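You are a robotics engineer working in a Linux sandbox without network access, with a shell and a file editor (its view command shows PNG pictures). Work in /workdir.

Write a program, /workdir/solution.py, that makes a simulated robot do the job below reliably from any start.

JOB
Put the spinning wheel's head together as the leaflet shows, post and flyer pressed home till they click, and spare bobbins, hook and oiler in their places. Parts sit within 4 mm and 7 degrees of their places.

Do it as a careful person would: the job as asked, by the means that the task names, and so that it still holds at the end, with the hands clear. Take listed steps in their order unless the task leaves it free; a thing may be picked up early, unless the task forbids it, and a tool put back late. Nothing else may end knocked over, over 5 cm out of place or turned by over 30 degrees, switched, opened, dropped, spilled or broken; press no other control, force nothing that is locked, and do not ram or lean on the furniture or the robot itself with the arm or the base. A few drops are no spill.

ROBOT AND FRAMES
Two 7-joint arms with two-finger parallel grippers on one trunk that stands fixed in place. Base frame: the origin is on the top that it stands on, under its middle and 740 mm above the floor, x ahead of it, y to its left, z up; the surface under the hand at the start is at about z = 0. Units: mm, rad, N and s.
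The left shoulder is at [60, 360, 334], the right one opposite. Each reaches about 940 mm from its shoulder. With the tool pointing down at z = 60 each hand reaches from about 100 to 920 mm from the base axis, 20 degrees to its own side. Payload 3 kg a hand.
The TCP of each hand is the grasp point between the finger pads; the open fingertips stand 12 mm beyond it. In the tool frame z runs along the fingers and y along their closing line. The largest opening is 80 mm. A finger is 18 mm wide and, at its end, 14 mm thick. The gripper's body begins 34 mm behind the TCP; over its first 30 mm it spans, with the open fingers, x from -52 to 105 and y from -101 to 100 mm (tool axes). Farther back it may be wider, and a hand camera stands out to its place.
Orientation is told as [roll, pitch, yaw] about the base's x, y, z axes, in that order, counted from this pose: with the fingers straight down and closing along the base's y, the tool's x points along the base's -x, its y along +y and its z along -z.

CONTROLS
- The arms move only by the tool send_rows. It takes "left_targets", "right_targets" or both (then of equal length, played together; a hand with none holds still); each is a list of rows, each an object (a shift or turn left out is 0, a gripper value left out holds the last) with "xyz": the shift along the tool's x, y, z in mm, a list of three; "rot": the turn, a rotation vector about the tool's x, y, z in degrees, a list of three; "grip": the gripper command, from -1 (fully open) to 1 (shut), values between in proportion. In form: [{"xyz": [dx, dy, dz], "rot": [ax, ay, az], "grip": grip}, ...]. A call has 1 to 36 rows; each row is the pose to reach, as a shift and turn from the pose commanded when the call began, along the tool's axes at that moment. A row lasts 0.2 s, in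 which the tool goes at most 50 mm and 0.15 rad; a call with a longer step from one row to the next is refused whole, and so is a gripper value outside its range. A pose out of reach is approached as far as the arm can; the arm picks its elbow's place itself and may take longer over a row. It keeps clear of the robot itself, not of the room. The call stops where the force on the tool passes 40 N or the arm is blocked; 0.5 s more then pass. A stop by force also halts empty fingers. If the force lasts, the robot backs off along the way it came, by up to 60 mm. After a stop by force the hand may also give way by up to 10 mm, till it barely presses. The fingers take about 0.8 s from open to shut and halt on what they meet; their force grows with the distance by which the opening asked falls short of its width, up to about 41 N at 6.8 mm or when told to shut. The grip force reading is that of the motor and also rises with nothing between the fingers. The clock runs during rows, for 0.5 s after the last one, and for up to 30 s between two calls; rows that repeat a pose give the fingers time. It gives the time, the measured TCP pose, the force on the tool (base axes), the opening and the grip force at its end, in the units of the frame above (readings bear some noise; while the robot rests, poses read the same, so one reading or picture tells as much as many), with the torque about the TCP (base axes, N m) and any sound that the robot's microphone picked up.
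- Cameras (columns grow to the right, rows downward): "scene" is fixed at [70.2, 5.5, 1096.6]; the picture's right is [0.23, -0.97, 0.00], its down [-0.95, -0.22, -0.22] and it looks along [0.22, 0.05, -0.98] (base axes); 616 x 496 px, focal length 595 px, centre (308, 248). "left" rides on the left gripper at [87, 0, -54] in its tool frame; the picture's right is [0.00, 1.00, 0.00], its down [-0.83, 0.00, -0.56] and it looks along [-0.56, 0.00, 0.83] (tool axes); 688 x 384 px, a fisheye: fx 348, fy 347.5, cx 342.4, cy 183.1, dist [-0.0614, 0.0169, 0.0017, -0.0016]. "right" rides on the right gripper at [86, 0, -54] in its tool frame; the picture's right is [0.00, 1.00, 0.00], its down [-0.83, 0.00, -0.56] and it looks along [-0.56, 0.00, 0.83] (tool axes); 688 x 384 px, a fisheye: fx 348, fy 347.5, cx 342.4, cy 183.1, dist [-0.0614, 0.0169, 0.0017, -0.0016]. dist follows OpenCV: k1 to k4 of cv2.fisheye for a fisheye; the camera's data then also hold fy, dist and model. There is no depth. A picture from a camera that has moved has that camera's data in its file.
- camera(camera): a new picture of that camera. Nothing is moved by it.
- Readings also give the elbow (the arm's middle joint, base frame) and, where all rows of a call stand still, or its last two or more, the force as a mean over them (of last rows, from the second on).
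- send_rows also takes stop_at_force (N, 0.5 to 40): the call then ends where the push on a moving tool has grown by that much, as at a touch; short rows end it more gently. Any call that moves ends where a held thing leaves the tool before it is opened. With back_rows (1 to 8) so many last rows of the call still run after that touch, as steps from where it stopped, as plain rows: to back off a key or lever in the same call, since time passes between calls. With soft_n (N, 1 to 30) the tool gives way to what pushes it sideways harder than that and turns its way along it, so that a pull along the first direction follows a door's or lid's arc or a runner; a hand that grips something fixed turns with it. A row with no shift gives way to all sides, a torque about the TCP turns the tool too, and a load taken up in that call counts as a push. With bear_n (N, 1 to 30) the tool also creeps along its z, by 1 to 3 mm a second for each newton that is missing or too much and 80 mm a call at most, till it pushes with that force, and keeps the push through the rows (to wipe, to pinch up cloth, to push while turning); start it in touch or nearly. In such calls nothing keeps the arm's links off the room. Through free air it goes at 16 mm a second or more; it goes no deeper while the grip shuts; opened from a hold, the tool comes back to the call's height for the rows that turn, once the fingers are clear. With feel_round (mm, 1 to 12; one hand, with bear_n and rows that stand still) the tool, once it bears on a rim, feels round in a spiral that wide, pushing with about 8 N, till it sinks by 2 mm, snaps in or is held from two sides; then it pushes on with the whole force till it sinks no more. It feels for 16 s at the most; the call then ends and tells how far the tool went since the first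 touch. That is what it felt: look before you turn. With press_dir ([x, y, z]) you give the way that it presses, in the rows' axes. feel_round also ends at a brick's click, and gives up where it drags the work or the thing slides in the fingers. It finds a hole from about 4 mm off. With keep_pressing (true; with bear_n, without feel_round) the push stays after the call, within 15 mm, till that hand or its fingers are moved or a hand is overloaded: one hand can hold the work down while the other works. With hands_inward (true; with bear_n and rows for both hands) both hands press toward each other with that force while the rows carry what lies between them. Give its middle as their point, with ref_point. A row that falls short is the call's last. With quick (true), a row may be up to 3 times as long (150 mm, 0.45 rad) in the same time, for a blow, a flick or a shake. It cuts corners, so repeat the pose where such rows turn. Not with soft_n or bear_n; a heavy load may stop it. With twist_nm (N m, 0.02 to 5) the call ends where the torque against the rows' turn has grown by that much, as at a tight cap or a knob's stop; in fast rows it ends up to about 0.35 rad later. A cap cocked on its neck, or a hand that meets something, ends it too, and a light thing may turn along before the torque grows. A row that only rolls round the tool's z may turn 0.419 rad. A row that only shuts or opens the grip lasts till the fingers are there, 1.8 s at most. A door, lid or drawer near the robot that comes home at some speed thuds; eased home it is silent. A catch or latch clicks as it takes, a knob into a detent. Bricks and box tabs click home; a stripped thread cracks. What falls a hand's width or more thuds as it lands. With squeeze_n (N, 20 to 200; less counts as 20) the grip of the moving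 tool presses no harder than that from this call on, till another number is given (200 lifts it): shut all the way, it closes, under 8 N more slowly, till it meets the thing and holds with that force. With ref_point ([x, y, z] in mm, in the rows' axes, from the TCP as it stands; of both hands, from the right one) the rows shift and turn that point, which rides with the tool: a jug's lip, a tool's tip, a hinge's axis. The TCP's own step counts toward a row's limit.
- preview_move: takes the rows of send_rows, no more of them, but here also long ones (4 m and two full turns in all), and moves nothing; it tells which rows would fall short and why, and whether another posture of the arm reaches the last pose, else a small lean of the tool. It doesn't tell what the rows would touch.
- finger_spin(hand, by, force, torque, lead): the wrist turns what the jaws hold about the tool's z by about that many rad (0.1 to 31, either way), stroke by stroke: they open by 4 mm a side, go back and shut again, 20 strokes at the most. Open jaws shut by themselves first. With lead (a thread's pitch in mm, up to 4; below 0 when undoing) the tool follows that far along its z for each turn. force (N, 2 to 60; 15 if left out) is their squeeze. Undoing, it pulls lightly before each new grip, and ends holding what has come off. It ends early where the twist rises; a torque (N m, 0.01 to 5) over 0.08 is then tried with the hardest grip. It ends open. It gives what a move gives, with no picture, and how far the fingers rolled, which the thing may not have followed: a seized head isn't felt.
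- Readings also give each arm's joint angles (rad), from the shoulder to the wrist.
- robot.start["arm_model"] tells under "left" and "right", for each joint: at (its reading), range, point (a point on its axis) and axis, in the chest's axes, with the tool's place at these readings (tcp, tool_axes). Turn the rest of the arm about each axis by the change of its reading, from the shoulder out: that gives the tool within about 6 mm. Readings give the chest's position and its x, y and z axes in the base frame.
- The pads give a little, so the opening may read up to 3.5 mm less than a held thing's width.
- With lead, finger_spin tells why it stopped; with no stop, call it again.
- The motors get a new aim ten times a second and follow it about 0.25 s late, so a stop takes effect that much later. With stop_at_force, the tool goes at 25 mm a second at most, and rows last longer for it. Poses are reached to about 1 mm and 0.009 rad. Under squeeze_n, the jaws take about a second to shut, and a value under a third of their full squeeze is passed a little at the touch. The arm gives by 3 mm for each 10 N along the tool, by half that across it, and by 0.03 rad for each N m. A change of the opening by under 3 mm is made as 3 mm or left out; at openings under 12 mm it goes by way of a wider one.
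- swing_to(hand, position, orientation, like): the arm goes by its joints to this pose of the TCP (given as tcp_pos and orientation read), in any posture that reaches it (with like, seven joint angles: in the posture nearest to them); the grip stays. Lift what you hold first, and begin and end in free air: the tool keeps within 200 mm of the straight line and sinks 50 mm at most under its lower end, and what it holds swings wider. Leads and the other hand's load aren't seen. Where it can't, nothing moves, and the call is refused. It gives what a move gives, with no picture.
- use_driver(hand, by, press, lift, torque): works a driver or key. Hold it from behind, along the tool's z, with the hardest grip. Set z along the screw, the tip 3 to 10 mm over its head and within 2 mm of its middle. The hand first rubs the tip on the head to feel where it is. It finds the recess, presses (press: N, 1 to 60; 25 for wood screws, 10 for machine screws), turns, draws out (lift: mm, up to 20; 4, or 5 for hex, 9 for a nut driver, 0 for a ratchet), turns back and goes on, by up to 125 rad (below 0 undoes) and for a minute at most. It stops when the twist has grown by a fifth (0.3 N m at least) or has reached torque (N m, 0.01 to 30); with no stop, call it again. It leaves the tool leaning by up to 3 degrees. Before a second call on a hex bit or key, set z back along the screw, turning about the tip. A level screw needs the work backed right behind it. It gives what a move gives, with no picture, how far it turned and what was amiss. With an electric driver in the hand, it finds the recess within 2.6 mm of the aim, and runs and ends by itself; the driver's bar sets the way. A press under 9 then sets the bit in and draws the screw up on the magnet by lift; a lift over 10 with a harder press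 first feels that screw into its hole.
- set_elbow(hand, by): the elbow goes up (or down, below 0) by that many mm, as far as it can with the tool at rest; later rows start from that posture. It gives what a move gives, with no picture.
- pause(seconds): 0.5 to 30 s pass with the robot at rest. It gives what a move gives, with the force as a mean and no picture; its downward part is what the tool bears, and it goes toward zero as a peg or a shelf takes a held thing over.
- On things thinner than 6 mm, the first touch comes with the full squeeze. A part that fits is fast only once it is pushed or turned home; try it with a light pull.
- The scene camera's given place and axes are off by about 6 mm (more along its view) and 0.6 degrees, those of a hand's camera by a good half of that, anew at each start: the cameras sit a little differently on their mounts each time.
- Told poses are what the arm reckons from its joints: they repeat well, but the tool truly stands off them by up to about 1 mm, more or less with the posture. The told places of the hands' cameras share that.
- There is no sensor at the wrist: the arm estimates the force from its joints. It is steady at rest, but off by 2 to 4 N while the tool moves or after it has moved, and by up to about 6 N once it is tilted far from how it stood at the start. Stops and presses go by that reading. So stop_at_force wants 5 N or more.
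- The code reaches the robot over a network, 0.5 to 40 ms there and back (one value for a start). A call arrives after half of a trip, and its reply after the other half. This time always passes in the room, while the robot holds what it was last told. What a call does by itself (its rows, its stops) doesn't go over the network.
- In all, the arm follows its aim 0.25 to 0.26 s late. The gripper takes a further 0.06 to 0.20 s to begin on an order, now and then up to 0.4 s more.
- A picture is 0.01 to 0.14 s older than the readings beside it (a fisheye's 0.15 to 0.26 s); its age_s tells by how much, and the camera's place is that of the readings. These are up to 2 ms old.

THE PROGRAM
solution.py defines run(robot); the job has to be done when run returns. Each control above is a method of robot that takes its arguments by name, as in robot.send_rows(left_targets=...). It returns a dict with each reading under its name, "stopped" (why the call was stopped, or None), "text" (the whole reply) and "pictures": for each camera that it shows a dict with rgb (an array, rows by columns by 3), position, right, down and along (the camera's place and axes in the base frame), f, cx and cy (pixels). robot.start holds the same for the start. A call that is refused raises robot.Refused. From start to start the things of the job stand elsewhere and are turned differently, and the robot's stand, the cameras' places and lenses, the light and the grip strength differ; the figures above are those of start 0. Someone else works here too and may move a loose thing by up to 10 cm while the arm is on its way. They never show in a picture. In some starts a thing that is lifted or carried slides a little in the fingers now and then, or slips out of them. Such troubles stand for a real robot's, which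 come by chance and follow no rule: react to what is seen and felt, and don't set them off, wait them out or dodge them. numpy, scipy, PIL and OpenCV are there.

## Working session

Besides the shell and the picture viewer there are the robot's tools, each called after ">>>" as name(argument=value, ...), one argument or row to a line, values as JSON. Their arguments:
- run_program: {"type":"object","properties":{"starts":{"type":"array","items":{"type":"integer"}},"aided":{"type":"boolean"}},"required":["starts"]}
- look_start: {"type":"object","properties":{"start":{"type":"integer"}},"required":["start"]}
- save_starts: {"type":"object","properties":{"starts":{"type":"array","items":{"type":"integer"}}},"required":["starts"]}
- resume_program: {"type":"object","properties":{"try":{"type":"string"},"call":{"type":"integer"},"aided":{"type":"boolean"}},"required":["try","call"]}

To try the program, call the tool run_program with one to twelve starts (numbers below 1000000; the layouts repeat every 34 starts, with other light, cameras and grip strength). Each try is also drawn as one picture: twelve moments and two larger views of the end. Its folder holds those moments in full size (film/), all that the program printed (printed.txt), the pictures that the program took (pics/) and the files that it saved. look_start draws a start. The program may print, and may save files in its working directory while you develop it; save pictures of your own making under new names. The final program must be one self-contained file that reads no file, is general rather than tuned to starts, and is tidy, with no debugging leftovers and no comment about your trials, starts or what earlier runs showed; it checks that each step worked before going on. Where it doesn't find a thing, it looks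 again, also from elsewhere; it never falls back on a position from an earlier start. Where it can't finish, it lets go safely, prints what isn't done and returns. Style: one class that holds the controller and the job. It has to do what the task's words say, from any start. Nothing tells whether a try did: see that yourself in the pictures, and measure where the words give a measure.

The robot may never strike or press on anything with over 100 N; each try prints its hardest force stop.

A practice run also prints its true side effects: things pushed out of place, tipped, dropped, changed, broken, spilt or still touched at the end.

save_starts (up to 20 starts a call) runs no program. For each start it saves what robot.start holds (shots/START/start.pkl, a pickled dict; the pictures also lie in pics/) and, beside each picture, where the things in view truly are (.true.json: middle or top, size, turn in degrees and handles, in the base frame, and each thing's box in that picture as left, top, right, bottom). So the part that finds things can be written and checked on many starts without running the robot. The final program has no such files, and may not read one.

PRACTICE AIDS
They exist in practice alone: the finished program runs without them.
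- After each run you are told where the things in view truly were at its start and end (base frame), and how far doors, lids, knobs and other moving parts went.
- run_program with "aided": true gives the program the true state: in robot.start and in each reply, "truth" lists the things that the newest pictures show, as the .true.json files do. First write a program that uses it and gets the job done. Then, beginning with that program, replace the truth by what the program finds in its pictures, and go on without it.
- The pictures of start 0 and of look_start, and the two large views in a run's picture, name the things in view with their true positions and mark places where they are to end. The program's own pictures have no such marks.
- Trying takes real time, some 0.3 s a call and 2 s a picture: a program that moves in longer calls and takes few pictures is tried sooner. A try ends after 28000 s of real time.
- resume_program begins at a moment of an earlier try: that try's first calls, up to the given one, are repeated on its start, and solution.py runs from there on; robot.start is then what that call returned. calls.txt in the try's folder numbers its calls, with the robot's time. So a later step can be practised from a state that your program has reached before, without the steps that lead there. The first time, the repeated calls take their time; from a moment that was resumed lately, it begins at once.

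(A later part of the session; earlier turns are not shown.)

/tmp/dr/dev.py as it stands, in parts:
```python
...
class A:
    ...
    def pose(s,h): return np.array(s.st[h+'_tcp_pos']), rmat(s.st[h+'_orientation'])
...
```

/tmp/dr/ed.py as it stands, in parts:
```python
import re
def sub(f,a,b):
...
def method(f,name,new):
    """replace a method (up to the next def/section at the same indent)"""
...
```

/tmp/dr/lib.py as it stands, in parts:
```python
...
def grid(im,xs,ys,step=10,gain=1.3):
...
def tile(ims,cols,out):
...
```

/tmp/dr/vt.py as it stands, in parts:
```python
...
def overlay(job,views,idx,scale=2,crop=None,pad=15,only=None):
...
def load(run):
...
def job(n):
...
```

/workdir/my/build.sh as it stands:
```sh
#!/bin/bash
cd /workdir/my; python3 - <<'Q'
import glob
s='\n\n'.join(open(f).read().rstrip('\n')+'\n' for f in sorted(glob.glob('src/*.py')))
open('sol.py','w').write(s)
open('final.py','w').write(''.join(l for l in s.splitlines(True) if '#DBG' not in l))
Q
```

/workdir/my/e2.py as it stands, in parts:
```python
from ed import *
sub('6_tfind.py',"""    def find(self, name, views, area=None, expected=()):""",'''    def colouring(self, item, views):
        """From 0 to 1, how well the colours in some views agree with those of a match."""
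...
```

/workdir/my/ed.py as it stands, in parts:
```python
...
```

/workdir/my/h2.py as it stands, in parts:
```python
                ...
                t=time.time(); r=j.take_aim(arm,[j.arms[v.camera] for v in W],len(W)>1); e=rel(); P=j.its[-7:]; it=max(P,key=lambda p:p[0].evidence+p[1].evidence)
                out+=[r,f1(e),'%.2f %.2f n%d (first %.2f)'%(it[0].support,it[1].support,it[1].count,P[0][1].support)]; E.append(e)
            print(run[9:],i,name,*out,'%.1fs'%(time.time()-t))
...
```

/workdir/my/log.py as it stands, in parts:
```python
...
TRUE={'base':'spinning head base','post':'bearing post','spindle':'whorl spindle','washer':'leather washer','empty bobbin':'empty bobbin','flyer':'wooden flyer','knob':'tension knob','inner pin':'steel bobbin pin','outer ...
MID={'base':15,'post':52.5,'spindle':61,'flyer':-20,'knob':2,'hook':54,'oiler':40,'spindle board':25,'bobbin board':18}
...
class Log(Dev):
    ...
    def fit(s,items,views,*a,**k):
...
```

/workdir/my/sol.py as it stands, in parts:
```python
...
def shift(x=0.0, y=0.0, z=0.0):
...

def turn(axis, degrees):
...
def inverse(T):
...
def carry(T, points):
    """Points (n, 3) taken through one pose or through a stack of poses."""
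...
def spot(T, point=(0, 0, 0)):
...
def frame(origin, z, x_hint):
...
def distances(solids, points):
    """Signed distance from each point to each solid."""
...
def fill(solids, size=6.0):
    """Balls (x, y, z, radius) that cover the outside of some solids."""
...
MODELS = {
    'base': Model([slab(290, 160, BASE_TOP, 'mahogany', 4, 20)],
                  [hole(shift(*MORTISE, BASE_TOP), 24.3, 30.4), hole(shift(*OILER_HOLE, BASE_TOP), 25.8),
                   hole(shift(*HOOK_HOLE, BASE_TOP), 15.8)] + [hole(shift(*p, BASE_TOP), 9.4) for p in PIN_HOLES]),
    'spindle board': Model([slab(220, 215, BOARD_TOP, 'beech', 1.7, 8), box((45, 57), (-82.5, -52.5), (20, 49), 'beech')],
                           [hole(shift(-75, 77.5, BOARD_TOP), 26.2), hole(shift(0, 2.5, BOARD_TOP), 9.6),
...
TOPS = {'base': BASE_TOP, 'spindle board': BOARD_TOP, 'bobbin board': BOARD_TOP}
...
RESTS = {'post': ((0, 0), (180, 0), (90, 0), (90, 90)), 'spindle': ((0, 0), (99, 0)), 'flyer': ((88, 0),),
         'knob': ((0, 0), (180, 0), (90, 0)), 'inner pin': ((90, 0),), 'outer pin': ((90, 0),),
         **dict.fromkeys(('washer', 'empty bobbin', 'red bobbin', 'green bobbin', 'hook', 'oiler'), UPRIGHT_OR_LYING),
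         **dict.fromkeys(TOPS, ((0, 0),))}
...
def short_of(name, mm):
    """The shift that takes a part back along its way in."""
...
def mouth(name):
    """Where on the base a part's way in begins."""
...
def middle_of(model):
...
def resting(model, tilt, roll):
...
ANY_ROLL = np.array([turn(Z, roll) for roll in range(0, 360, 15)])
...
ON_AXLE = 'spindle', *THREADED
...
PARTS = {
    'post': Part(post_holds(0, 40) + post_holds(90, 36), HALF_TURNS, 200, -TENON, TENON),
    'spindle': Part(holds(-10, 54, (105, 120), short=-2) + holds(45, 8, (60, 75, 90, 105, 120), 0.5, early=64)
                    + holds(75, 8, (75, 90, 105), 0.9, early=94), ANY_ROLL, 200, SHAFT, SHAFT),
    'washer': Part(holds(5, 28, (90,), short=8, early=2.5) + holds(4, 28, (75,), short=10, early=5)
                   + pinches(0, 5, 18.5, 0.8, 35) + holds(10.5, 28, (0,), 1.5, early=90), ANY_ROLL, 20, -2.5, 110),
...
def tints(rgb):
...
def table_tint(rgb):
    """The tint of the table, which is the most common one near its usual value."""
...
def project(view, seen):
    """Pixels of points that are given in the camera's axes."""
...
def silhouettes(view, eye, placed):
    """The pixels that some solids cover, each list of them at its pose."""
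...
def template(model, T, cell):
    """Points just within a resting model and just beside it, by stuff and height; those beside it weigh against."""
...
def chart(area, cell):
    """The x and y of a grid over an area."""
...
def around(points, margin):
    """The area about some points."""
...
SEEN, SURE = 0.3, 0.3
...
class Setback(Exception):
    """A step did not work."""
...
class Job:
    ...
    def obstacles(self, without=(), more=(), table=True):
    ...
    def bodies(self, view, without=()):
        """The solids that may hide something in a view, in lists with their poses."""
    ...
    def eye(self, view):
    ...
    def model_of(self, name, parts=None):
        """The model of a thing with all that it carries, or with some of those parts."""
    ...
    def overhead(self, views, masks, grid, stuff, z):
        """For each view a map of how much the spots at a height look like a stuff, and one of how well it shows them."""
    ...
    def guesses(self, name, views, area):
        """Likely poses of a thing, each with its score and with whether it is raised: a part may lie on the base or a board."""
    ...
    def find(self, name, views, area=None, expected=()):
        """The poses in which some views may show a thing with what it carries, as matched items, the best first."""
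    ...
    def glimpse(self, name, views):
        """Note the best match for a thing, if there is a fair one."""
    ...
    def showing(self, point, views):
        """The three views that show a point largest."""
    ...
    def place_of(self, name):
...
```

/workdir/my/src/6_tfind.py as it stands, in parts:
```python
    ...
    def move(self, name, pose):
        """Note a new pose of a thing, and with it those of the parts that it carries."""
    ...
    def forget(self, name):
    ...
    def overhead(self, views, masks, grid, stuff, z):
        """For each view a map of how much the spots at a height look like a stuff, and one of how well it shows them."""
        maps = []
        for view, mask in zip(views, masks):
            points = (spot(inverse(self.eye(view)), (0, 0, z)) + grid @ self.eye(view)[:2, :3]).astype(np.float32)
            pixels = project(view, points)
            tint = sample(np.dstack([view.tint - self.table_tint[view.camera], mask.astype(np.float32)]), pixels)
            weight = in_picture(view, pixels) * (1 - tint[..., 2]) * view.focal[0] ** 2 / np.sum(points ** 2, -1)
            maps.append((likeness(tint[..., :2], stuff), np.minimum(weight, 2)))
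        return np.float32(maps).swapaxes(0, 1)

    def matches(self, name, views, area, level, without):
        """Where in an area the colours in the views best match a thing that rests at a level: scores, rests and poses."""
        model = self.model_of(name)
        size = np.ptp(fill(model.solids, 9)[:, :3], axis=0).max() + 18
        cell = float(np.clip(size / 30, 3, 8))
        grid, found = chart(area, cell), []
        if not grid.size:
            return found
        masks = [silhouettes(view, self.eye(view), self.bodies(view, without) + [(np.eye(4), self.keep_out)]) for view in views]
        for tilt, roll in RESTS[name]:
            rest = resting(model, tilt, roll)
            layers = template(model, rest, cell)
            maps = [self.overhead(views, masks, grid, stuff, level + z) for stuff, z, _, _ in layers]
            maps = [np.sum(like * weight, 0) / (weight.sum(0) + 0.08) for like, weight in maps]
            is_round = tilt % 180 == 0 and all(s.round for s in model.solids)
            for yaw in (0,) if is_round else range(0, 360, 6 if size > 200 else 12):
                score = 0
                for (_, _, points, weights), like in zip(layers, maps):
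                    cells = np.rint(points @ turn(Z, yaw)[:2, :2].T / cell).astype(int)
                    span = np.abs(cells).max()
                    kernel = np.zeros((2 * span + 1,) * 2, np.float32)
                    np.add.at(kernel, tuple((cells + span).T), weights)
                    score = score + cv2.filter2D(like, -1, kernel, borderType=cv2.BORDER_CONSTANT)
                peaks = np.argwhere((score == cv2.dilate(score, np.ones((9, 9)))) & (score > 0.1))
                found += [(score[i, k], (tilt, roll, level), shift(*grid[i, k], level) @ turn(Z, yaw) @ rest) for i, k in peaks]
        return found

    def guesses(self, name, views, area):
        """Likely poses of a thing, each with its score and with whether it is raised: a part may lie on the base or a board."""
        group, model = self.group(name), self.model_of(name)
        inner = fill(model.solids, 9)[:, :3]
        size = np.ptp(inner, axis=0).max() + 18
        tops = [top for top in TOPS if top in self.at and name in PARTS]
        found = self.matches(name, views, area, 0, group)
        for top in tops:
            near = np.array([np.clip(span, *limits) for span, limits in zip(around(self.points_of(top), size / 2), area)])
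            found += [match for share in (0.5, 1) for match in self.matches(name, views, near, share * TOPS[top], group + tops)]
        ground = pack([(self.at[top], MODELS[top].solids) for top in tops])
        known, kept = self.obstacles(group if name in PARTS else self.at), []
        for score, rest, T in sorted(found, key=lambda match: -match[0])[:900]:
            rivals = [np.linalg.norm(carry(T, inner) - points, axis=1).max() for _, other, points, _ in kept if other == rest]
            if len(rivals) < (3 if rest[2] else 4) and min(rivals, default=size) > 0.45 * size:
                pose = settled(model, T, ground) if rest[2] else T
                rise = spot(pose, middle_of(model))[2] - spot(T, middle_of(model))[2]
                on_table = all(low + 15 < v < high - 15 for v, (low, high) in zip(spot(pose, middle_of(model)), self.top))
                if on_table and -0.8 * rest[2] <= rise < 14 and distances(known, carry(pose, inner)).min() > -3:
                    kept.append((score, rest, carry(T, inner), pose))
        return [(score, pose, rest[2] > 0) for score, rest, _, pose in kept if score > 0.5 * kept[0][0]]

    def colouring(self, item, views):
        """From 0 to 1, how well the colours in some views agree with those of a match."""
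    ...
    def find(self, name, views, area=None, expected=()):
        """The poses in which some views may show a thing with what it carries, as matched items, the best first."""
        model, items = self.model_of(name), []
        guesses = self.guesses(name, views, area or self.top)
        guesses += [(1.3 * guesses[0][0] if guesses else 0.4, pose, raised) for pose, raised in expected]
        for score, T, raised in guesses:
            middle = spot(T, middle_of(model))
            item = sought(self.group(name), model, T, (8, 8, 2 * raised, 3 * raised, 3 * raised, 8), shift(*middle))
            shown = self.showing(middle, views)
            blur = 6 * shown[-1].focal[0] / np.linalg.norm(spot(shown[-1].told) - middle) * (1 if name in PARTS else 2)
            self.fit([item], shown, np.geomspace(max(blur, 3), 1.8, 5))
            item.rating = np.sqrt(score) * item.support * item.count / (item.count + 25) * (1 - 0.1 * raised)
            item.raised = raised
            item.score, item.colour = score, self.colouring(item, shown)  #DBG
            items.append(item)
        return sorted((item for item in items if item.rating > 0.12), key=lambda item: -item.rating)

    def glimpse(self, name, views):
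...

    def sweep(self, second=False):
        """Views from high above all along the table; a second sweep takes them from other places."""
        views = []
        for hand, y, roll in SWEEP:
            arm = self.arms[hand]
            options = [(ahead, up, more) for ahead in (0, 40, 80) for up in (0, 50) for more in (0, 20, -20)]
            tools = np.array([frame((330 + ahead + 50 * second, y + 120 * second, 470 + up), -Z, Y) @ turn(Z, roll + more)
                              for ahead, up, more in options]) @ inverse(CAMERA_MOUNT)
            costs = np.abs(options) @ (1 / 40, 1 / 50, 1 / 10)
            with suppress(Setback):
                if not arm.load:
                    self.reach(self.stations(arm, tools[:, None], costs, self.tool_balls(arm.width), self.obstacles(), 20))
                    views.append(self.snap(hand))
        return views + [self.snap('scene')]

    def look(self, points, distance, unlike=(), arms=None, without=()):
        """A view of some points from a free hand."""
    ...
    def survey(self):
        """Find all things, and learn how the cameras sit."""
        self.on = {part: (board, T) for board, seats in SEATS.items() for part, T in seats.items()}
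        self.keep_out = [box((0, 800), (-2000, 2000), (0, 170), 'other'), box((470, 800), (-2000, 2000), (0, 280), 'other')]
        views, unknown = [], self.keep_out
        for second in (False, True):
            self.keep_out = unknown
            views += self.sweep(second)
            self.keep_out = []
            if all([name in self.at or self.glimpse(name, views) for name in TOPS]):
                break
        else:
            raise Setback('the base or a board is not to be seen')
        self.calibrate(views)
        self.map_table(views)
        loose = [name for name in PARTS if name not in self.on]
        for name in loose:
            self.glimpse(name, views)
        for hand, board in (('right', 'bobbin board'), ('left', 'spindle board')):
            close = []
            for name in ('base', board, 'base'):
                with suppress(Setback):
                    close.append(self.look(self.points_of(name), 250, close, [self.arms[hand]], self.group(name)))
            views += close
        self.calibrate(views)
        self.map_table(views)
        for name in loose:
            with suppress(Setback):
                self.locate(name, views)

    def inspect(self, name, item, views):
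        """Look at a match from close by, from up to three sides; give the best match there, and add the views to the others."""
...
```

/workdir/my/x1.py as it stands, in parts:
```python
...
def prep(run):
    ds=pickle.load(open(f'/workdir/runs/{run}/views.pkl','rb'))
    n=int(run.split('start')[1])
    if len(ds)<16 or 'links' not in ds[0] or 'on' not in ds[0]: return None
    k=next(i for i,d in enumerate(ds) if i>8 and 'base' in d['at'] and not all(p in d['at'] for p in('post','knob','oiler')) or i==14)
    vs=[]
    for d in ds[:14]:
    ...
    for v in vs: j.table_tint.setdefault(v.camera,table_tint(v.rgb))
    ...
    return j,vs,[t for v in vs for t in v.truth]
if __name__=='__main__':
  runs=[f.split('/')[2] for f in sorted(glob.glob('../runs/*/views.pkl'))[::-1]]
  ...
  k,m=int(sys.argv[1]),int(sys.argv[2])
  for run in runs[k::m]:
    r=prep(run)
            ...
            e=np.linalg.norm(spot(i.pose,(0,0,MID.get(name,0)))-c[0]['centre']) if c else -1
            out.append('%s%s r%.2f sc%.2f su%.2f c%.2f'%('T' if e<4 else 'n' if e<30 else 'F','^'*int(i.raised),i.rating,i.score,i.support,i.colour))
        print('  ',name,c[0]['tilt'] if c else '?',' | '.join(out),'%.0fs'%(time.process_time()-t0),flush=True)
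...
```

```bash
cd /workdir/my; cat > x2.py <<'EOF'
from x1 import *
run,name=sys.argv[1:3]
j,vs,T=prep(run)
c=[t for t in T if t['name']==TRUE[name]][0]; print(c)
if name=='knob':
    for p in ('post','oiler'): j.glimpse(p,vs)
for s,P,r in j.guesses(name,vs,j.top): print('%.2f'%s,r,spot(P,(0,0,MID[name])).round(),P[:3,2].round(1),P[:3,0].round(2))
its=j.find(name,vs)
for i in its: print('%.2f %.2f'%(i.rating,i.support),spot(i.pose,(0,0,MID[name])).round(1),i.pose[:3,2].round(1),i.pose[:3,0].round(2))
sh=j.showing(np.array(c['centre'],float),vs)
i=its[0]; j.fit([i],sh,(1.8,))
ims=overlay(j,sh,range(3),4,True,25) if name!='knob' else []
for v in sh:
    p=project(v,spot(inverse(j.eye(v)),c['centre'])).astype(int); a=np.maximum(p-60,0)
    ims.append(cv2.resize(v.rgb[a[1]:p[1]+60,a[0]:p[0]+60],None,fx=4,fy=4,interpolation=cv2.INTER_CUBIC)[::-1,::-1])
tile(ims,3,sys.argv[3])
EOF
export OMP_NUM_THREADS=1 OPENBLAS_NUM_THREADS=1; (python3 x2.py 022_start77 post v.png > o1.txt 2>&1 &); python3 x2.py 028_start120 knob v1.png > o2.txt 2>&1; sleep 5; cat o1.txt o2.txt
```

```text
{'name': 'bearing post', 'centre': [537.0, 142.0, 76.0], 'size': [36.0, 40.0, 152.0], 'yaw': -64.0, 'tilt': 0, 'foot_top_z': [0.0, 152.0]}
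0.39 False [534. 143.  76.] [0. 0. 1.] [-0.81  0.59  0.  ]
0.37 True [ 412. -230.   48.] [0.1 1.  0. ] [ 0.  0. -1.]
0.37 False [534. 143.  76.] [-0.  0. -1.] [ 0.81 -0.59 -0.  ]
0.34 False [176. 440.  20.] [-1.  0.  0.] [-0. -1. -0.]
0.33 True [ 413. -229.   48.] [-0.1 -1.   0. ] [-0. -0. -1.]
0.33 True [ 413. -229.   50.] [-0.1 -1.   0. ] [ 0.99 -0.1  -0.  ]
0.32 False [161. 445.  20.] [1. 0. 0.] [ 0.  1. -0.]
0.32 True [ 412. -230.   50.] [0.1 1.  0. ] [-0.99  0.1  -0.  ]
0.31 False [126. 445.  76.] [-0.  0. -1.] [ 0.1  -0.99 -0.  ]
0.31 False [131. 440.  76.] [0. 0. 1.] [1. 0. 0.]
0.30 False [181. 440.  18.] [1. 0. 0.] [ 0.  0. -1.]
0.29 False [176. 440.  18.] [-1.  0.  0.] [-0.  0. -1.]
0.28 False [241. 445.  20.] [1. 0. 0.] [ 0.  1. -0.]
0.26 True [ 366. -317.   47.] [-1.  0.  0.] [-0.   -0.96 -0.28]
0.26 True [ 362. -285.   48.] [1. 0. 0.] [ 0.  0. -1.]
0.26 False [262. 440.  18.] [-1.  0.  0.] [-0.  0. -1.]
0.24 True [ 355. -317.   45.] [ 1. -0.  0.] [ 0.    0.26 -0.97]
0.23 True [ 355. -312.   49.] [ 1. -0.  0.] [0.   0.97 0.26]
0.23 True [ 358. -285.   50.] [-1.  0.  0.] [-0. -1. -0.]
0.23 False [570. 179.  18.] [0.7 0.7 0. ] [ 0.  0. -1.]
0.22 False [513.  52.  76.] [0. 0. 1.] [ 0.91 -0.41  0.  ]
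0.21 True [ 376. -317.   45.] [-1.  0.  0.] [-0.    0.28 -0.96]
0.21 False [572. 182.  20.] [-0.7 -0.7  0. ] [ 0.74 -0.67 -0.  ]
0.21 False [518.  52.  76.] [ 0.  0. -1.] [-1.  0. -0.]
0.20 True [ 229. -317.   39.] [ 1. -0.  0.] [ 0.    0.62 -0.79]
0.16 0.26 [534.6 144.7  75.5] [-0. -0.  1.] [-0.84  0.55  0.  ]
0.15 0.26 [534.7 144.4  75.5] [-0.  0. -1.] [ 0.86 -0.5  -0.  ]
0.12 0.23 [130.8 439.6  75.5] [-0. -0. -1.] [ 0.16 -0.99  0.  ]
{'name': 'tension knob', 'centre': [56.0, 531.0, 20.0], 'size': [22.0, 22.0, 40.0], 'yaw': 61.0, 'tilt': 0, 'foot_top_z': [0.0, 40.0]}
0.57 True [ 326. -198.   31.] [-0.8 -0.6  0. ] [-0. -0. -1.]
0.55 True [ 326. -201.   31.] [-0.8 -0.6  0. ] [-0. -0. -1.]
0.54 True [ 312. -209.   31.] [0.8 0.6 0. ] [ 0.  0. -1.]
0.52 True [ 317. -211.   31.] [0.5 0.9 0. ] [ 0.  0. -1.]
0.52 True [ 327. -208.   31.] [-0.9  0.4  0. ] [-0.  0. -1.]
0.50 True [ 327. -211.   31.] [-0.9  0.4  0. ] [-0.  0. -1.]
0.48 True [ 321. -205.   41.] [ 0.  0. -1.] [-1.  0. -0.]
0.48 True [ 321. -205.   41.] [ 0.  0. -1.] [-1.  0. -0.]
0.48 True [ 324. -205.   40.] [0. 0. 1.] [1. 0. 0.]
0.48 False [ 387. -292.   11.] [-0.5 -0.9  0. ] [-0. -0. -1.]
0.47 False [ 391. -301.   11.] [-1.  0.  0.] [-0.  0. -1.]
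0.46 False [ 376. -303.   11.] [0.7 0.7 0. ] [ 0.  0. -1.]
0.43 False [ 253. -512.   11.] [-0.1  1.   0. ] [-0.  0. -1.]
0.40 True [ 321. -208.   40.] [0. 0. 1.] [1. 0. 0.]
0.40 False [ 381. -298.   20.] [0. 0. 1.] [1. 0. 0.]
0.38 False [ 384. -301.   20.] [ 0.  0. -1.] [-1.  0. -0.]
0.38 False [ 255. -499.   20.] [0. 0. 1.] [1. 0. 0.]
0.38 True [231. 583.  40.] [0. 0. 1.] [1. 0. 0.]
0.38 True [ 288. -202.   40.] [0. 0. 1.] [1. 0. 0.]
0.38 True [261. 583.  41.] [ 0.  0. -1.] [-1.  0. -0.]
0.38 False [ 255. -418.   20.] [0. 0. 1.] [1. 0. 0.]
0.37 False [ 255. -382.   20.] [0. 0. 1.] [1. 0. 0.]
0.37 True [ 288. -202.   40.] [0. 0. 1.] [1. 0. 0.]
0.36 True [ 207. -181.   40.] [0. 0. 1.] [1. 0. 0.]
0.35 True [ 285. -109.   41.] [ 0.  0. -1.] [-1.  0. -0.]
0.34 True [ 285. -199.   41.] [ 0.  0. -1.] [-1.  0. -0.]
0.34 False [ 255. -505.   20.] [ 0.  0. -1.] [-1.  0. -0.]
0.34 True [ 282. -196.   41.] [ 0.  0. -1.] [-1.  0. -0.]
0.31 False [ 255. -439.   20.] [ 0.  0. -1.] [-1.  0. -0.]
0.25 0.47 [ 319.4 -203.6   41.4] [-0.  0. -1.] [-1.  0.  0.]
0.25 0.47 [ 319.4 -203.6   41.4] [-0.  0. -1.] [-1.  0.  0.]
0.23 0.44 [ 319.5 -204.7   40. ] [ 0. -0.  1.] [ 1.  0. -0.]
0.22 0.51 [ 217.8 -183.1   39.8] [ 0. -0.  1.] [ 1. -0. -0.]
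0.20 0.42 [ 319.4 -204.8   40. ] [ 0. -0.  1.] [ 1.  0. -0.]
0.19 0.30 [ 396.3 -298.8   11. ] [-1.  0. -0.] [ 0. -0. -1.]
0.18 0.32 [ 327.1 -206.    31.1] [-0.9  0.4  0. ] [-0.  0. -1.]
0.18 0.41 [ 290.5 -198.9   40. ] [ 0. -0.  1.] [ 1. -0. -0.]
0.18 0.30 [ 325.1 -196.6   30.7] [-0.8 -0.6  0. ] [-0. -0. -1.]
0.18 0.41 [ 290.5 -198.9   40. ] [ 0. -0.  1.] [ 1. -0. -0.]
0.17 0.31 [ 256.8 -500.1   20. ] [ 0. -0.  1.] [ 1. -0. -0.]
0.16 0.29 [ 313.9 -211.3   31. ] [0.5 0.9 0. ] [ 0.  0. -1.]
0.16 0.28 [ 324.8 -196.8   30.8] [-0.8 -0.6  0. ] [-0. -0. -1.]
0.15 0.27 [ 327.5 -206.7   31.1] [-0.9  0.4  0. ] [-0.  0. -1.]
0.15 0.33 [ 289.5 -197.5   41.3] [ 0.  0. -1.] [-1.  0. -0.]
0.13 0.24 [ 308.4 -207.    31. ] [0.8 0.6 0. ] [ 0.  0. -1.]
0.12 0.23 [ 256.5 -503.3   20. ] [-0.  0. -1.] [-1. -0.  0.]
0.12 0.20 [ 376.6 -302.9   11. ] [ 0.6  0.8 -0. ] [-0. -0. -1.]
```

View /workdir/my/v.png

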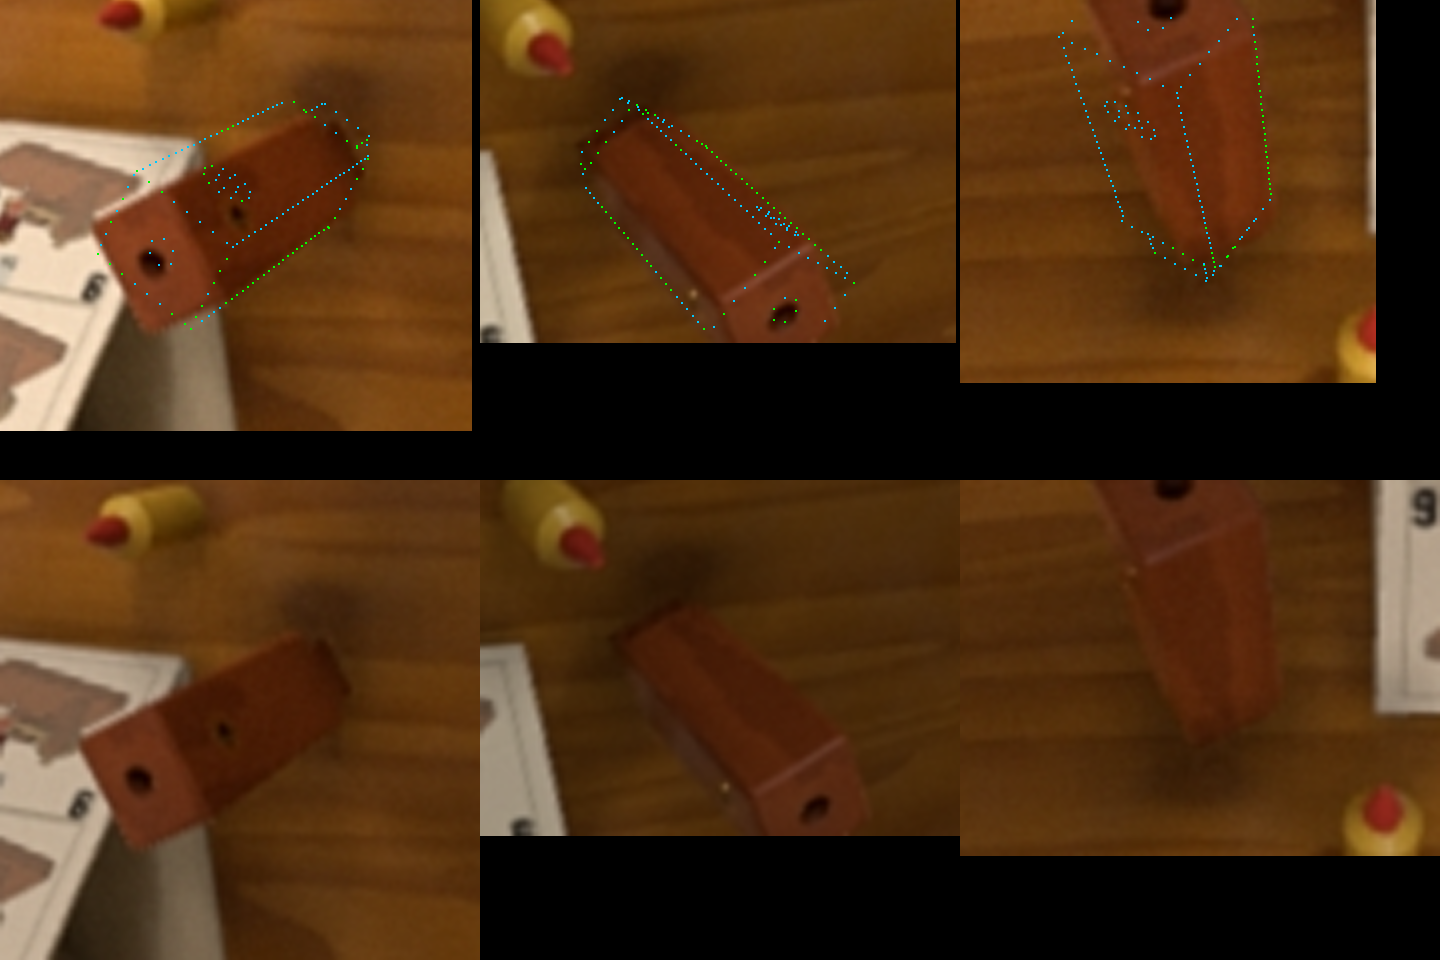

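View /workdir/my/v1.png

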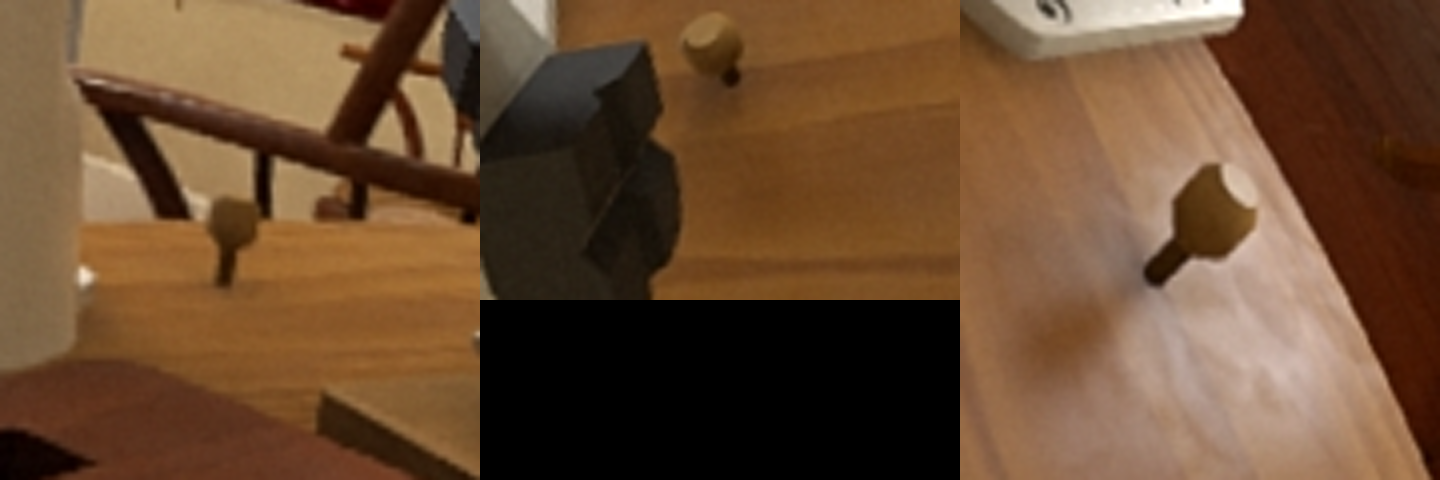

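```bash
cd /workdir/my; cat > x3.py <<'EOF'
from x1 import *
def scores(j,name,views,variants):
    model=j.model_of(name); size=np.ptp(fill(model.solids,9)[:,:3],axis=0).max()+18
    cell=float(np.clip(size/30,3,8)); grid=chart(j.top,cell)
    masks=[silhouettes(v,j.eye(v),j.bodies(v,[name])+[(np.eye(4),j.keep_out)]) for v in views]
    found={k:[] for k in variants}
    for tilt,roll in RESTS[name]:
        rest=resting(model,tilt,roll); layers=template(model,rest,cell)
        raw=[j.overhead(views,masks,grid,stuff,z) for stuff,z,_,_ in layers]
        is_round=tilt%180==0 and all(s.round for s in model.solids)
        for key,f in variants.items():
            maps=[f(like,w) for like,w in raw]
            for yaw in (0,) if is_round else range(0,360,12):
                score=0
                for (_,_,points,weights),(pos,neg) in zip(layers,maps):
                    cells=np.rint(points@turn(Z,yaw)[:2,:2].T/cell).astype(int); span=np.abs(cells).max()
                    kernel=np.zeros((2*span+1,)*2,np.float32); np.add.at(kernel,tuple((cells+span).T),weights)
                    score=score+cv2.filter2D(pos,-1,np.maximum(kernel,0),borderType=cv2.BORDER_CONSTANT)+cv2.filter2D(neg,-1,np.minimum(kernel,0),borderType=cv2.BORDER_CONSTANT)
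                peaks=np.argwhere((score==cv2.dilate(score,np.ones((9,9))))&(score>0.1))
                found[key]+=[(score[i,k],shift(*grid[i,k],0)@turn(Z,yaw)@rest) for i,k in peaks]
    return found
def mean(l,w,c=0): return ((np.sum(l*w,0)+.08*c)/(w.sum(0)+.08)).astype(np.float32)
def root(l,w,c=0): return mean(np.sqrt(l),w,c)**2
V={'now':lambda l,w:(mean(l,w),)*2,'unk':lambda l,w:(mean(l,w),mean(l,w,.6)),'root':lambda l,w:(root(l,w),root(l,w,.75)),
   'flat':lambda l,w:(mean(l,np.minimum(w,.6)),root(l,np.minimum(w,.6),.75)),'mix':lambda l,w:(mean(l,w),root(l,w,.75))}
runs=[f.split('/')[2] for f in sorted(glob.glob('../runs/*/views.pkl'))[::-1]]
seen=set(); runs=[r for r in runs if int(r[:3])>=14 and not (r[4:] in seen or seen.add(r[4:]))]
for run in runs[int(sys.argv[1])::2]:
    r=prep(run)
    if not r: continue
    j,vs,T=r
    for name in ('oiler','knob'):
        c=[t for t in T if t['name']==TRUE[name]][0]; known=j.obstacles([name]); inner=fill(MODELS[name].solids,9)[:,:3]; out=[]
        for key,f in scores(j,name,vs,V).items():
            t=fa=0
            for s,P in sorted(f,key=lambda m:-m[0])[:900]:
                e=np.linalg.norm(spot(P,(0,0,MID[name]))-c['centre'])
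                if e<7: t=max(t,s)
                elif e>50 and s>fa and distances(known,carry(P,inner)).min()>-3: fa=s
            out.append('%s %.2f/%.2f'%(key,t,fa))
        print(run,name,' | '.join(out),flush=True)
EOF
export OMP_NUM_THREADS=1 OPENBLAS_NUM_THREADS=1; (timeout 540 python3 x3.py 0 > o1.txt 2>&1 &) ; timeout 540 python3 x3.py 1 > o2.txt 2>&1; sleep 20; cat o1.txt o2.txt | sort -k2,2 | cut -c1-190
```

```text
021_start37 knob now 0.56/0.45 | unk 0.54/0.36 | root 0.57/0.27 | flat 0.63/0.38 | mix 0.61/0.38
021_start39 knob now 0.49/0.33 | unk 0.48/0.28 | root 0.48/0.26 | flat 0.55/0.34 | mix 0.56/0.34
021_start44 knob now 0.66/0.31 | unk 0.65/0.23 | root 0.68/0.20 | flat 0.73/0.28 | mix 0.73/0.28
022_start100 knob now 0.48/0.45 | unk 0.45/0.35 | root 0.46/0.32 | flat 0.54/0.41 | mix 0.54/0.41
022_start101 knob now 0.59/0.49 | unk 0.58/0.38 | root 0.58/0.26 | flat 0.67/0.40 | mix 0.67/0.40
022_start71 knob now 0.60/0.38 | unk 0.58/0.30 | root 0.60/0.26 | flat 0.66/0.35 | mix 0.65/0.35
022_start73 knob now 0.52/0.38 | unk 0.50/0.33 | root 0.52/0.34 | flat 0.57/0.40 | mix 0.58/0.40
022_start77 knob now 0.35/0.29 | unk 0.34/0.25 | root 0.34/0.22 | flat 0.43/0.31 | mix 0.39/0.31
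022_start78 knob now 0.62/0.40 | unk 0.60/0.34 | root 0.62/0.27 | flat 0.69/0.37 | mix 0.69/0.37
022_start81 knob now 0.70/0.34 | unk 0.69/0.31 | root 0.71/0.27 | flat 0.77/0.34 | mix 0.75/0.34
022_start83 knob now 0.66/0.48 | unk 0.65/0.37 | root 0.68/0.36 | flat 0.72/0.39 | mix 0.72/0.40
022_start85 knob now 0.59/0.36 | unk 0.58/0.26 | root 0.60/0.24 | flat 0.66/0.33 | mix 0.66/0.33
022_start90 knob now 0.64/0.39 | unk 0.62/0.27 | root 0.64/0.27 | flat 0.69/0.32 | mix 0.70/0.32
022_start94 knob now 0.61/0.31 | unk 0.58/0.23 | root 0.61/0.19 | flat 0.68/0.25 | mix 0.68/0.25
022_start98 knob now 0.42/0.45 | unk 0.41/0.31 | root 0.43/0.29 | flat 0.49/0.40 | mix 0.49/0.40
027_start109 knob now 0.64/0.41 | unk 0.62/0.35 | root 0.66/0.30 | flat 0.71/0.38 | mix 0.71/0.38
027_start117 knob now 0.60/0.36 | unk 0.59/0.25 | root 0.61/0.20 | flat 0.66/0.29 | mix 0.66/0.29
027_start123 knob now 0.61/0.43 | unk 0.60/0.34 | root 0.65/0.28 | flat 0.69/0.37 | mix 0.69/0.37
027_start130 knob now 0.63/0.47 | unk 0.61/0.35 | root 0.61/0.36 | flat 0.68/0.40 | mix 0.68/0.40
028_start105 knob now 0.55/0.39 | unk 0.53/0.33 | root 0.56/0.27 | flat 0.62/0.36 | mix 0.61/0.36
028_start115 knob now 0.69/0.34 | unk 0.68/0.30 | root 0.70/0.26 | flat 0.75/0.34 | mix 0.75/0.34
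028_start116 knob now 0.57/0.37 | unk 0.56/0.30 | root 0.55/0.26 | flat 0.61/0.34 | mix 0.61/0.34
028_start118 knob now 0.58/0.32 | unk 0.58/0.28 | root 0.63/0.25 | flat 0.69/0.32 | mix 0.68/0.32
028_start120 knob now 0.19/0.48 | unk 0.17/0.37 | root 0.16/0.37 | flat 0.25/0.41 | mix 0.24/0.42
028_start127 knob now 0.56/0.38 | unk 0.54/0.31 | root 0.54/0.26 | flat 0.59/0.36 | mix 0.59/0.36
028_start157 knob now 0.62/0.44 | unk 0.61/0.36 | root 0.65/0.29 | flat 0.70/0.39 | mix 0.70/0.39
021_start34 oiler now 0.26/0.00 | unk 0.25/0.00 | root 0.25/0.00 | flat 0.33/0.00 | mix 0.34/0.00
021_start37 oiler now 0.33/0.00 | unk 0.31/0.00 | root 0.32/0.00 | flat 0.38/0.00 | mix 0.39/0.00
021_start39 oiler now 0.28/0.00 | unk 0.27/0.00 | root 0.26/0.00 | flat 0.35/0.11 | mix 0.36/0.11
021_start44 oiler now 0.00/0.00 | unk 0.00/0.00 | root 0.32/0.00 | flat 0.36/0.12 | mix 0.00/0.12
022_start100 oiler now 0.20/0.00 | unk 0.18/0.00 | root 0.16/0.00 | flat 0.24/0.00 | mix 0.24/0.00
022_start101 oiler now 0.28/0.00 | unk 0.28/0.00 | root 0.28/0.00 | flat 0.35/0.00 | mix 0.37/0.00
022_start71 oiler now 0.29/0.00 | unk 0.27/0.00 | root 0.27/0.00 | flat 0.35/0.00 | mix 0.35/0.00
022_start73 oiler now 0.25/0.00 | unk 0.24/0.00 | root 0.23/0.00 | flat 0.32/0.00 | mix 0.32/0.00
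022_start77 oiler now 0.29/0.00 | unk 0.28/0.00 | root 0.27/0.00 | flat 0.36/0.00 | mix 0.36/0.00
022_start78 oiler now 0.34/0.00 | unk 0.33/0.00 | root 0.34/0.00 | flat 0.40/0.00 | mix 0.41/0.00
022_start81 oiler now 0.27/0.10 | unk 0.26/0.00 | root 0.27/0.00 | flat 0.34/0.13 | mix 0.34/0.13
022_start83 oiler now 0.27/0.00 | unk 0.26/0.00 | root 0.26/0.00 | flat 0.34/0.00 | mix 0.34/0.00
022_start85 oiler now 0.29/0.00 | unk 0.28/0.00 | root 0.28/0.00 | flat 0.36/0.00 | mix 0.37/0.10
022_start90 oiler now 0.15/0.00 | unk 0.14/0.00 | root 0.13/0.00 | flat 0.19/0.00 | mix 0.18/0.00
022_start94 oiler now 0.23/0.00 | unk 0.22/0.00 | root 0.23/0.00 | flat 0.30/0.00 | mix 0.30/0.00
022_start98 oiler now 0.30/0.00 | unk 0.28/0.00 | root 0.28/0.00 | flat 0.36/0.00 | mix 0.36/0.00
027_start109 oiler now 0.16/0.00 | unk 0.12/0.00 | root 0.13/0.00 | flat 0.18/0.00 | mix 0.18/0.00
027_start117 oiler now 0.29/0.12 | unk 0.28/0.00 | root 0.28/0.00 | flat 0.36/0.00 | mix 0.36/0.00
027_start123 oiler now 0.20/0.00 | unk 0.19/0.00 | root 0.14/0.00 | flat 0.23/0.00 | mix 0.23/0.00
027_start130 oiler now 0.24/0.00 | unk 0.22/0.00 | root 0.20/0.00 | flat 0.27/0.00 | mix 0.27/0.00
028_start105 oiler now 0.31/0.00 | unk 0.29/0.00 | root 0.28/0.00 | flat 0.36/0.00 | mix 0.36/0.00
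028_start115 oiler now 0.27/0.00 | unk 0.25/0.00 | root 0.26/0.00 | flat 0.33/0.00 | mix 0.33/0.00
028_start116 oiler now 0.29/0.00 | unk 0.27/0.00 | root 0.27/0.00 | flat 0.35/0.00 | mix 0.35/0.00
028_start118 oiler now 0.25/0.00 | unk 0.23/0.00 | root 0.20/0.00 | flat 0.28/0.00 | mix 0.30/0.00
028_start120 oiler now 0.30/0.00 | unk 0.28/0.00 | root 0.27/0.00 | flat 0.34/0.00 | mix 0.35/0.00
028_start127 oiler now 0.16/0.00 | unk 0.11/0.00 | root 0.12/0.00 | flat 0.18/0.00 | mix 0.18/0.00
028_start157 oiler now 0.22/0.00 | unk 0.20/0.00 | root 0.15/0.00 | flat 0.25/0.00 | mix 0.25/0.00
```

```bash
cd /workdir/my; cat > e3.py <<'EOF'
from ed import *
sub('6_tfind.py',"np.minimum(weight, 2)))","np.minimum(weight, 0.7)))")
method('6_tfind.py','matches','''
    def matches(self, name, views, area, level, without):
        """Where in an area the colours in the views best match a thing that rests at a level: scores, rests and poses."""
        def within_and_beside(like, weight):
            """Maps of how much a spot speaks for a match that covers it, and against one beside it; unseen spots speak against."""
            total = weight.sum(0) + 0.08
            return np.sum(like * weight, 0) / total, ((np.sum(np.sqrt(like) * weight, 0) + 0.06) / total) ** 2

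        model = self.model_of(name)
        size = np.ptp(fill(model.solids, 9)[:, :3], axis=0).max() + 18
        cell = float(np.clip(size / 30, 3, 8))
        grid, found = chart(area, cell), []
        if not grid.size:
            return found
        masks = [silhouettes(view, self.eye(view), self.bodies(view, without) + [(np.eye(4), self.keep_out)]) for view in views]
        for tilt, roll in RESTS[name]:
            rest = resting(model, tilt, roll)
            layers = template(model, rest, cell)
            maps = [within_and_beside(*self.overhead(views, masks, grid, stuff, level + z)) for stuff, z, _, _ in layers]
            is_round = tilt % 180 == 0 and all(s.round for s in model.solids)
            for yaw in (0,) if is_round else range(0, 360, 6 if size > 200 else 12):
                score = 0
                for (_, _, points, weights), pair in zip(layers, maps):
                    cells = np.rint(points @ turn(Z, yaw)[:2, :2].T / cell).astype(int)
                    span = np.abs(cells).max()
                    kernel = np.zeros((2 * span + 1,) * 2, np.float32)
                    np.add.at(kernel, tuple((cells + span).T), weights)
                    for like, half in zip(pair, (kernel.clip(min=0), kernel.clip(max=0))):
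                        score = score + cv2.filter2D(like, -1, half, borderType=cv2.BORDER_CONSTANT)
                peaks = np.argwhere((score == cv2.dilate(score, np.ones((9, 9)))) & (score > 0.1))
                found += [(score[i, k], (tilt, roll, level), shift(*grid[i, k], level) @ turn(Z, yaw) @ rest) for i, k in peaks]
        return found
''')
sub('6_tfind.py',"whether it is raised: a part may lie on the base or a board.","whether it is raised: once work is under way, a part may lie on the base or a board.")
sub('6_tfind.py',"if top in self.at and name in PARTS]","if top in self.at and name in PARTS and self.first_base is not None]")
sub('6_tfind.py',"(3 if rest[2] else 4)","(3 if rest[2] else 6)")
sub('6_tfind.py',"""        guesses += [(1.3 * guesses[0][0] if guesses else 0.4, pose, raised) for pose, raised in expected]
""","""        guesses += [(score, T @ roll, raised) for score, T, raised in guesses[:3] for roll in ANY_ROLL[2:12:2] if name == 'post' and abs(T[2, 2]) > 0.9]
        guesses += [(max(guesses[0][0] if guesses else 0, 0.35), pose, raised) for pose, raised in expected]
""")
sub('6_tfind.py',"""            item.raised = raised
            item.score, item.colour = score, self.colouring(item, shown)  #DBG
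""","""            item.raised, item.colour = raised, self.colouring(item, shown)
            item.score = score  #DBG
""")
sub('6_tfind.py',"""        return sorted((item for item in items if item.rating > 0.12), key=lambda item: -item.rating)
""","""        fair = sorted((item for item in items if item.rating > 0.12), key=lambda item: -item.rating)
        ties = sum(item.rating > 0.82 * fair[0].rating for item in fair)
        return sorted(fair[:ties], key=lambda item: -item.rating * (item.colour + 0.1)) + fair[ties:]
""")
sub('6_tfind.py',"""    def sweep(self, second=False):
        \"\"\"Views from high above all along the table; a second sweep takes them from other places.\"\"\"""","""    def sweep(self, offset):
        \"\"\"Views from high above all along the table, from places that are shifted by an offset.\"\"\"""")
sub('6_tfind.py',"frame((330 + ahead + 50 * second, y + 120 * second, 470 + up), -Z, Y)","frame(np.add((330 + ahead, y, 470 + up), offset), -Z, Y)")
sub('6_tfind.py',"""        for second in (False, True):
            self.keep_out = unknown
            views += self.sweep(second)""","""        for offset in (0, 0, 0), (50, 120, 0), (-40, -120, 0):
            self.keep_out = unknown
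            views += self.sweep(offset)""")
method('6_tfind.py','locate','''
    def search(self, name, views, last, expected):
        """The pose of a thing, made sure of from close by; go on to further views, first about its last place, until it is found."""
        tried, best = [], None
        for attempt in range(5):
            if attempt > 2:
                views += self.sweep(self.random.uniform((-120, -130, -90), (60, 130, 0)))
            elif attempt or not views:
                with suppress(Setback):
                    views.append(self.look(last * (1, 1, 0) + (110 + 50 * attempt) * np.array([X, Y, -X, -Y]), 330 + 50 * attempt, views[-2:]))
            for item in self.find(name, views, None, expected) if views else ():
                middle = spot(item.pose, middle_of(item.model))
                if all(np.linalg.norm(middle - other) > 25 for other in tried) and (item.rating > 0.2 or attempt > 1):
                    tried.append(middle)
                    item = self.inspect(name, item, views)
                    if item and (not best or item.rating > best.rating):
                        best = item
                    if (best and best.rating > SURE) or len(tried) > 2 * attempt + 1:
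                        break
            if best and best.rating > SURE - 0.025 * attempt:
                return best.pose
        raise Setback(f'the {name} is not to be found')

    def locate(self, name, views=()):
        """Find a thing anew. A part may be where it was, where it was taken from, or on its way in."""
        before = self.at.get(name)
        last = self.lost_at if before is None else spot(before)
        expected = [] if views else [(T, name in PARTS) for T in (before, self.taken_from.get(name)) if T is not None]
        if name in PARTS and not views and np.linalg.norm(last - spot(self.at['base'], mouth(name))) < 170:
            expected += [(self.place_of(name) @ short_of(name, mm), True) for mm in range(0, PARTS[name].entry if name in ON_AXLE else 1, 10)]
        self.on.pop(name, None)
        self.forget(name)
        try:
            self.move(name, self.search(name, list(views), last, expected))
        finally:
            if name in TOPS and name not in self.at:
                self.move(name, before)
''')
EOF
python3 e3.py; ./build.sh; grep -n -E "find oiler|slipped|LOCATE" ../runs/028_start120/log.txt | cut -c1-180 | head -40
```

```text
11:   33 #18 v7  find oiler 8 0.42  (434.1 708.6 -0.0) err(0.1 -0.4 -0.0) tilt 0 0.12 0.12 12s
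17:   98 #38 v13  LOCATE post
20:  132 #42 v14  LOCATE knob
31:  313 #84 v30  LOCATE oiler
32:  313 #84 v30   find oiler 14 0.32  (434.0 709.0 -0.0) err(0.0 -0.0 -0.0) tilt 0  16s
33:  334 #87 v31   find oiler 1 0.57  (435.0 707.9 -0.0) err(1.0 -1.1 -0.0) tilt 0 0.50 1s
198: 1004 #376 v80   >>> Setback with the oiler: the oiler slipped out of the fingers.
199: 1004 #376 v80   LOCATE oiler
200: 1008 #378 v81    find oiler 1  3s
201: 1015 #380 v82    find oiler 2  4s
202: 1025 #382 v83    find oiler 3  4s
204: 1057 #396 v90    find oiler 10  9s
205: 1098 #411 v98    find oiler 18 0.13  (449.7 400.7 12.0) err(21.0 -20.7 -0.0) tilt 90 0.12 15s
206: 1121 #414 v99    find oiler 1 0.47  (449.1 400.4 12.0) err(20.2 -21.2 0.0) tilt 90 0.47 0.35 0.12 1s
```

```bash
cd /workdir/my; cat > x4.py <<'EOF'
from vt import *
from log import TRUE, MID
def at_view(run,idx):
    ds=pickle.load(open(f'/workdir/runs/{run}/views.pkl','rb')); n=int(run.split('start')[1])
    def mk(d):
        v=SimpleNamespace(**d); v.image=cv2.GaussianBlur(v.rgb.astype(np.float32),(0,0),0.7); v.tint=tints(v.rgb); return v
    j=job(n); d=ds[idx[-1]]; j.at=dict(d['at']); j.on=dict(d['on']); j.mount=dict(d['mount']); j.keep_out=d['keep_out']; j.first_base=j.at['base']
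    j.top=d.get('top',((0,740),(-900,1100))); j.wall=j.top[0][1]
    for d in ds[:8]: j.table_tint.setdefault(d['camera'],table_tint(d['rgb']))
    return j,[mk(ds[i]) for i in idx]
def show(name,its,vs):
    c=[t for v in vs for t in v.truth if t['name']==TRUE[name]]
    for i in its[:6]: print('  r%.2f sc%.2f su%.2f c%.2f'%(i.rating,i.score,i.support,i.colour),'^'*int(i.raised),(spot(i.pose,(0,0,MID.get(name,0)))-c[0]['centre']).round(1) if c else '',i.pose[:3,2].round(1))
if __name__=='__main__':
    j,vs=at_view('028_start120',[99]); T=j.at.pop('oiler'); P=carry(T,fill(MODELS['oiler'].solids,30)[:,:3])
    show('oiler',j.find('oiler',vs,around(P,30),[(T,False)]),vs); print()
    j,vs=at_view('028_start120',list(range(81,99))); j.at.pop('oiler',None); show('oiler',j.find('oiler',vs),vs)
EOF
export OMP_NUM_THREADS=1 OPENBLAS_NUM_THREADS=1; python3 x4.py > o2.txt 2>&1 & 
sed -i 's/for run in runs\[k::m\]:/for run in (sys.argv[3:] or runs[k::m]):/' x1.py; python3 x1.py 0 1 022_start77 028_start120 028_start118 022_start73 022_start98| cut -c1-190; cat o2.txt
```

```text
022_start77 9 wall 740.0 5
   post 0 T r0.32 sc0.45 su0.50 c0.89 | T r0.26 sc0.45 su0.40 c0.87 | T r0.22 sc0.43 su0.35 c0.82 | T r0.19 sc0.45 su0.29 c0.77 | T r0.17 sc0.45 su0.26 c0.78 12s
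   oiler 0 T r0.34 sc0.36 su0.60 c0.59 7s
   knob 0 T r0.43 sc0.42 su0.76 c0.44 | n r0.12 sc0.22 su0.30 c0.17 5s
028_start120 18 wall 740.0 9
   post 90 T r0.46 sc0.49 su0.68 c0.78 | T r0.31 sc0.48 su0.45 c0.76 | T r0.26 sc0.47 su0.39 c0.76 | T r0.24 sc0.47 su0.35 c0.76 12s
   oiler 0 T r0.35 sc0.35 su0.63 c0.55 | F r0.12 sc0.33 su0.23 c0.30 6s
   knob 0 T r0.31 sc0.24 su0.67 c0.37 | F r0.18 sc0.38 su0.32 c0.81 | F r0.16 sc0.37 su0.28 c0.62 | F r0.16 sc0.40 su0.26 c0.65 | F r0.12 sc0.30 su0.24 c0.81 7s
028_start118 16 wall 730.0 8
   post 90 n r0.31 sc0.55 su0.44 c0.75 | n r0.30 sc0.53 su0.42 c0.71 | n r0.25 sc0.51 su0.37 c0.72 | n r0.25 sc0.52 su0.36 c0.72 8s
   oiler 0 n r0.35 sc0.28 su0.69 c0.41 | n r0.13 sc0.23 su0.28 c0.22 6s
   knob 0 T r0.28 sc0.69 su0.36 c0.80 | n r0.17 sc0.48 su0.26 c0.76 | n r0.15 sc0.49 su0.23 c0.56 | n r0.15 sc0.50 su0.22 c0.54 | n r0.14 sc0.44 su0.22 c0.55 5s
022_start73 5 wall 730.0 7
   post 90 T r0.26 sc0.56 su0.35 c0.73 | T r0.26 sc0.55 su0.36 c0.70 | T r0.21 sc0.52 su0.30 c0.68 | n r0.18 sc0.55 su0.25 c0.69 7s
   oiler 0 T r0.38 sc0.32 su0.72 c0.60 6s
   knob 0 T r0.37 sc0.57 su0.52 c0.82 | n r0.18 sc0.34 su0.33 c0.60 | n r0.17 sc0.36 su0.31 c0.48 | n r0.16 sc0.35 su0.29 c0.47 6s
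022_start98 30 wall 740.0 7
   post 90 T r0.44 sc0.50 su0.64 c0.74 | T r0.26 sc0.47 su0.39 c0.68 | n r0.25 sc0.50 su0.37 c0.73 | n r0.22 sc0.48 su0.33 c0.70 | F r0.16 sc0.29 su0.30 c0.21 11s
   oiler 0 T r0.41 sc0.36 su0.73 c0.63 8s
   knob 0 T r0.42 sc0.49 su0.64 c0.55 | n r0.13 sc0.25 su0.29 c0.25 6s
  r0.44 sc0.58 su0.62 c0.77  [-0.4 -0.3 -0. ] [-0.7  0.7 -0. ]
  r0.38 sc0.58 su0.53 c0.61  [ 20.2 -21.2   0. ] [ 0.7 -0.7  0. ]
  r0.31 sc0.49 su0.47 c0.72  [ 17.1 -17.9   0. ] [ 0.7 -0.7  0. ]

  r0.12 sc0.24 su0.26 c0.27  [  37.3 -326.7 -186. ] [-0.7  0.7 -0. ]
```

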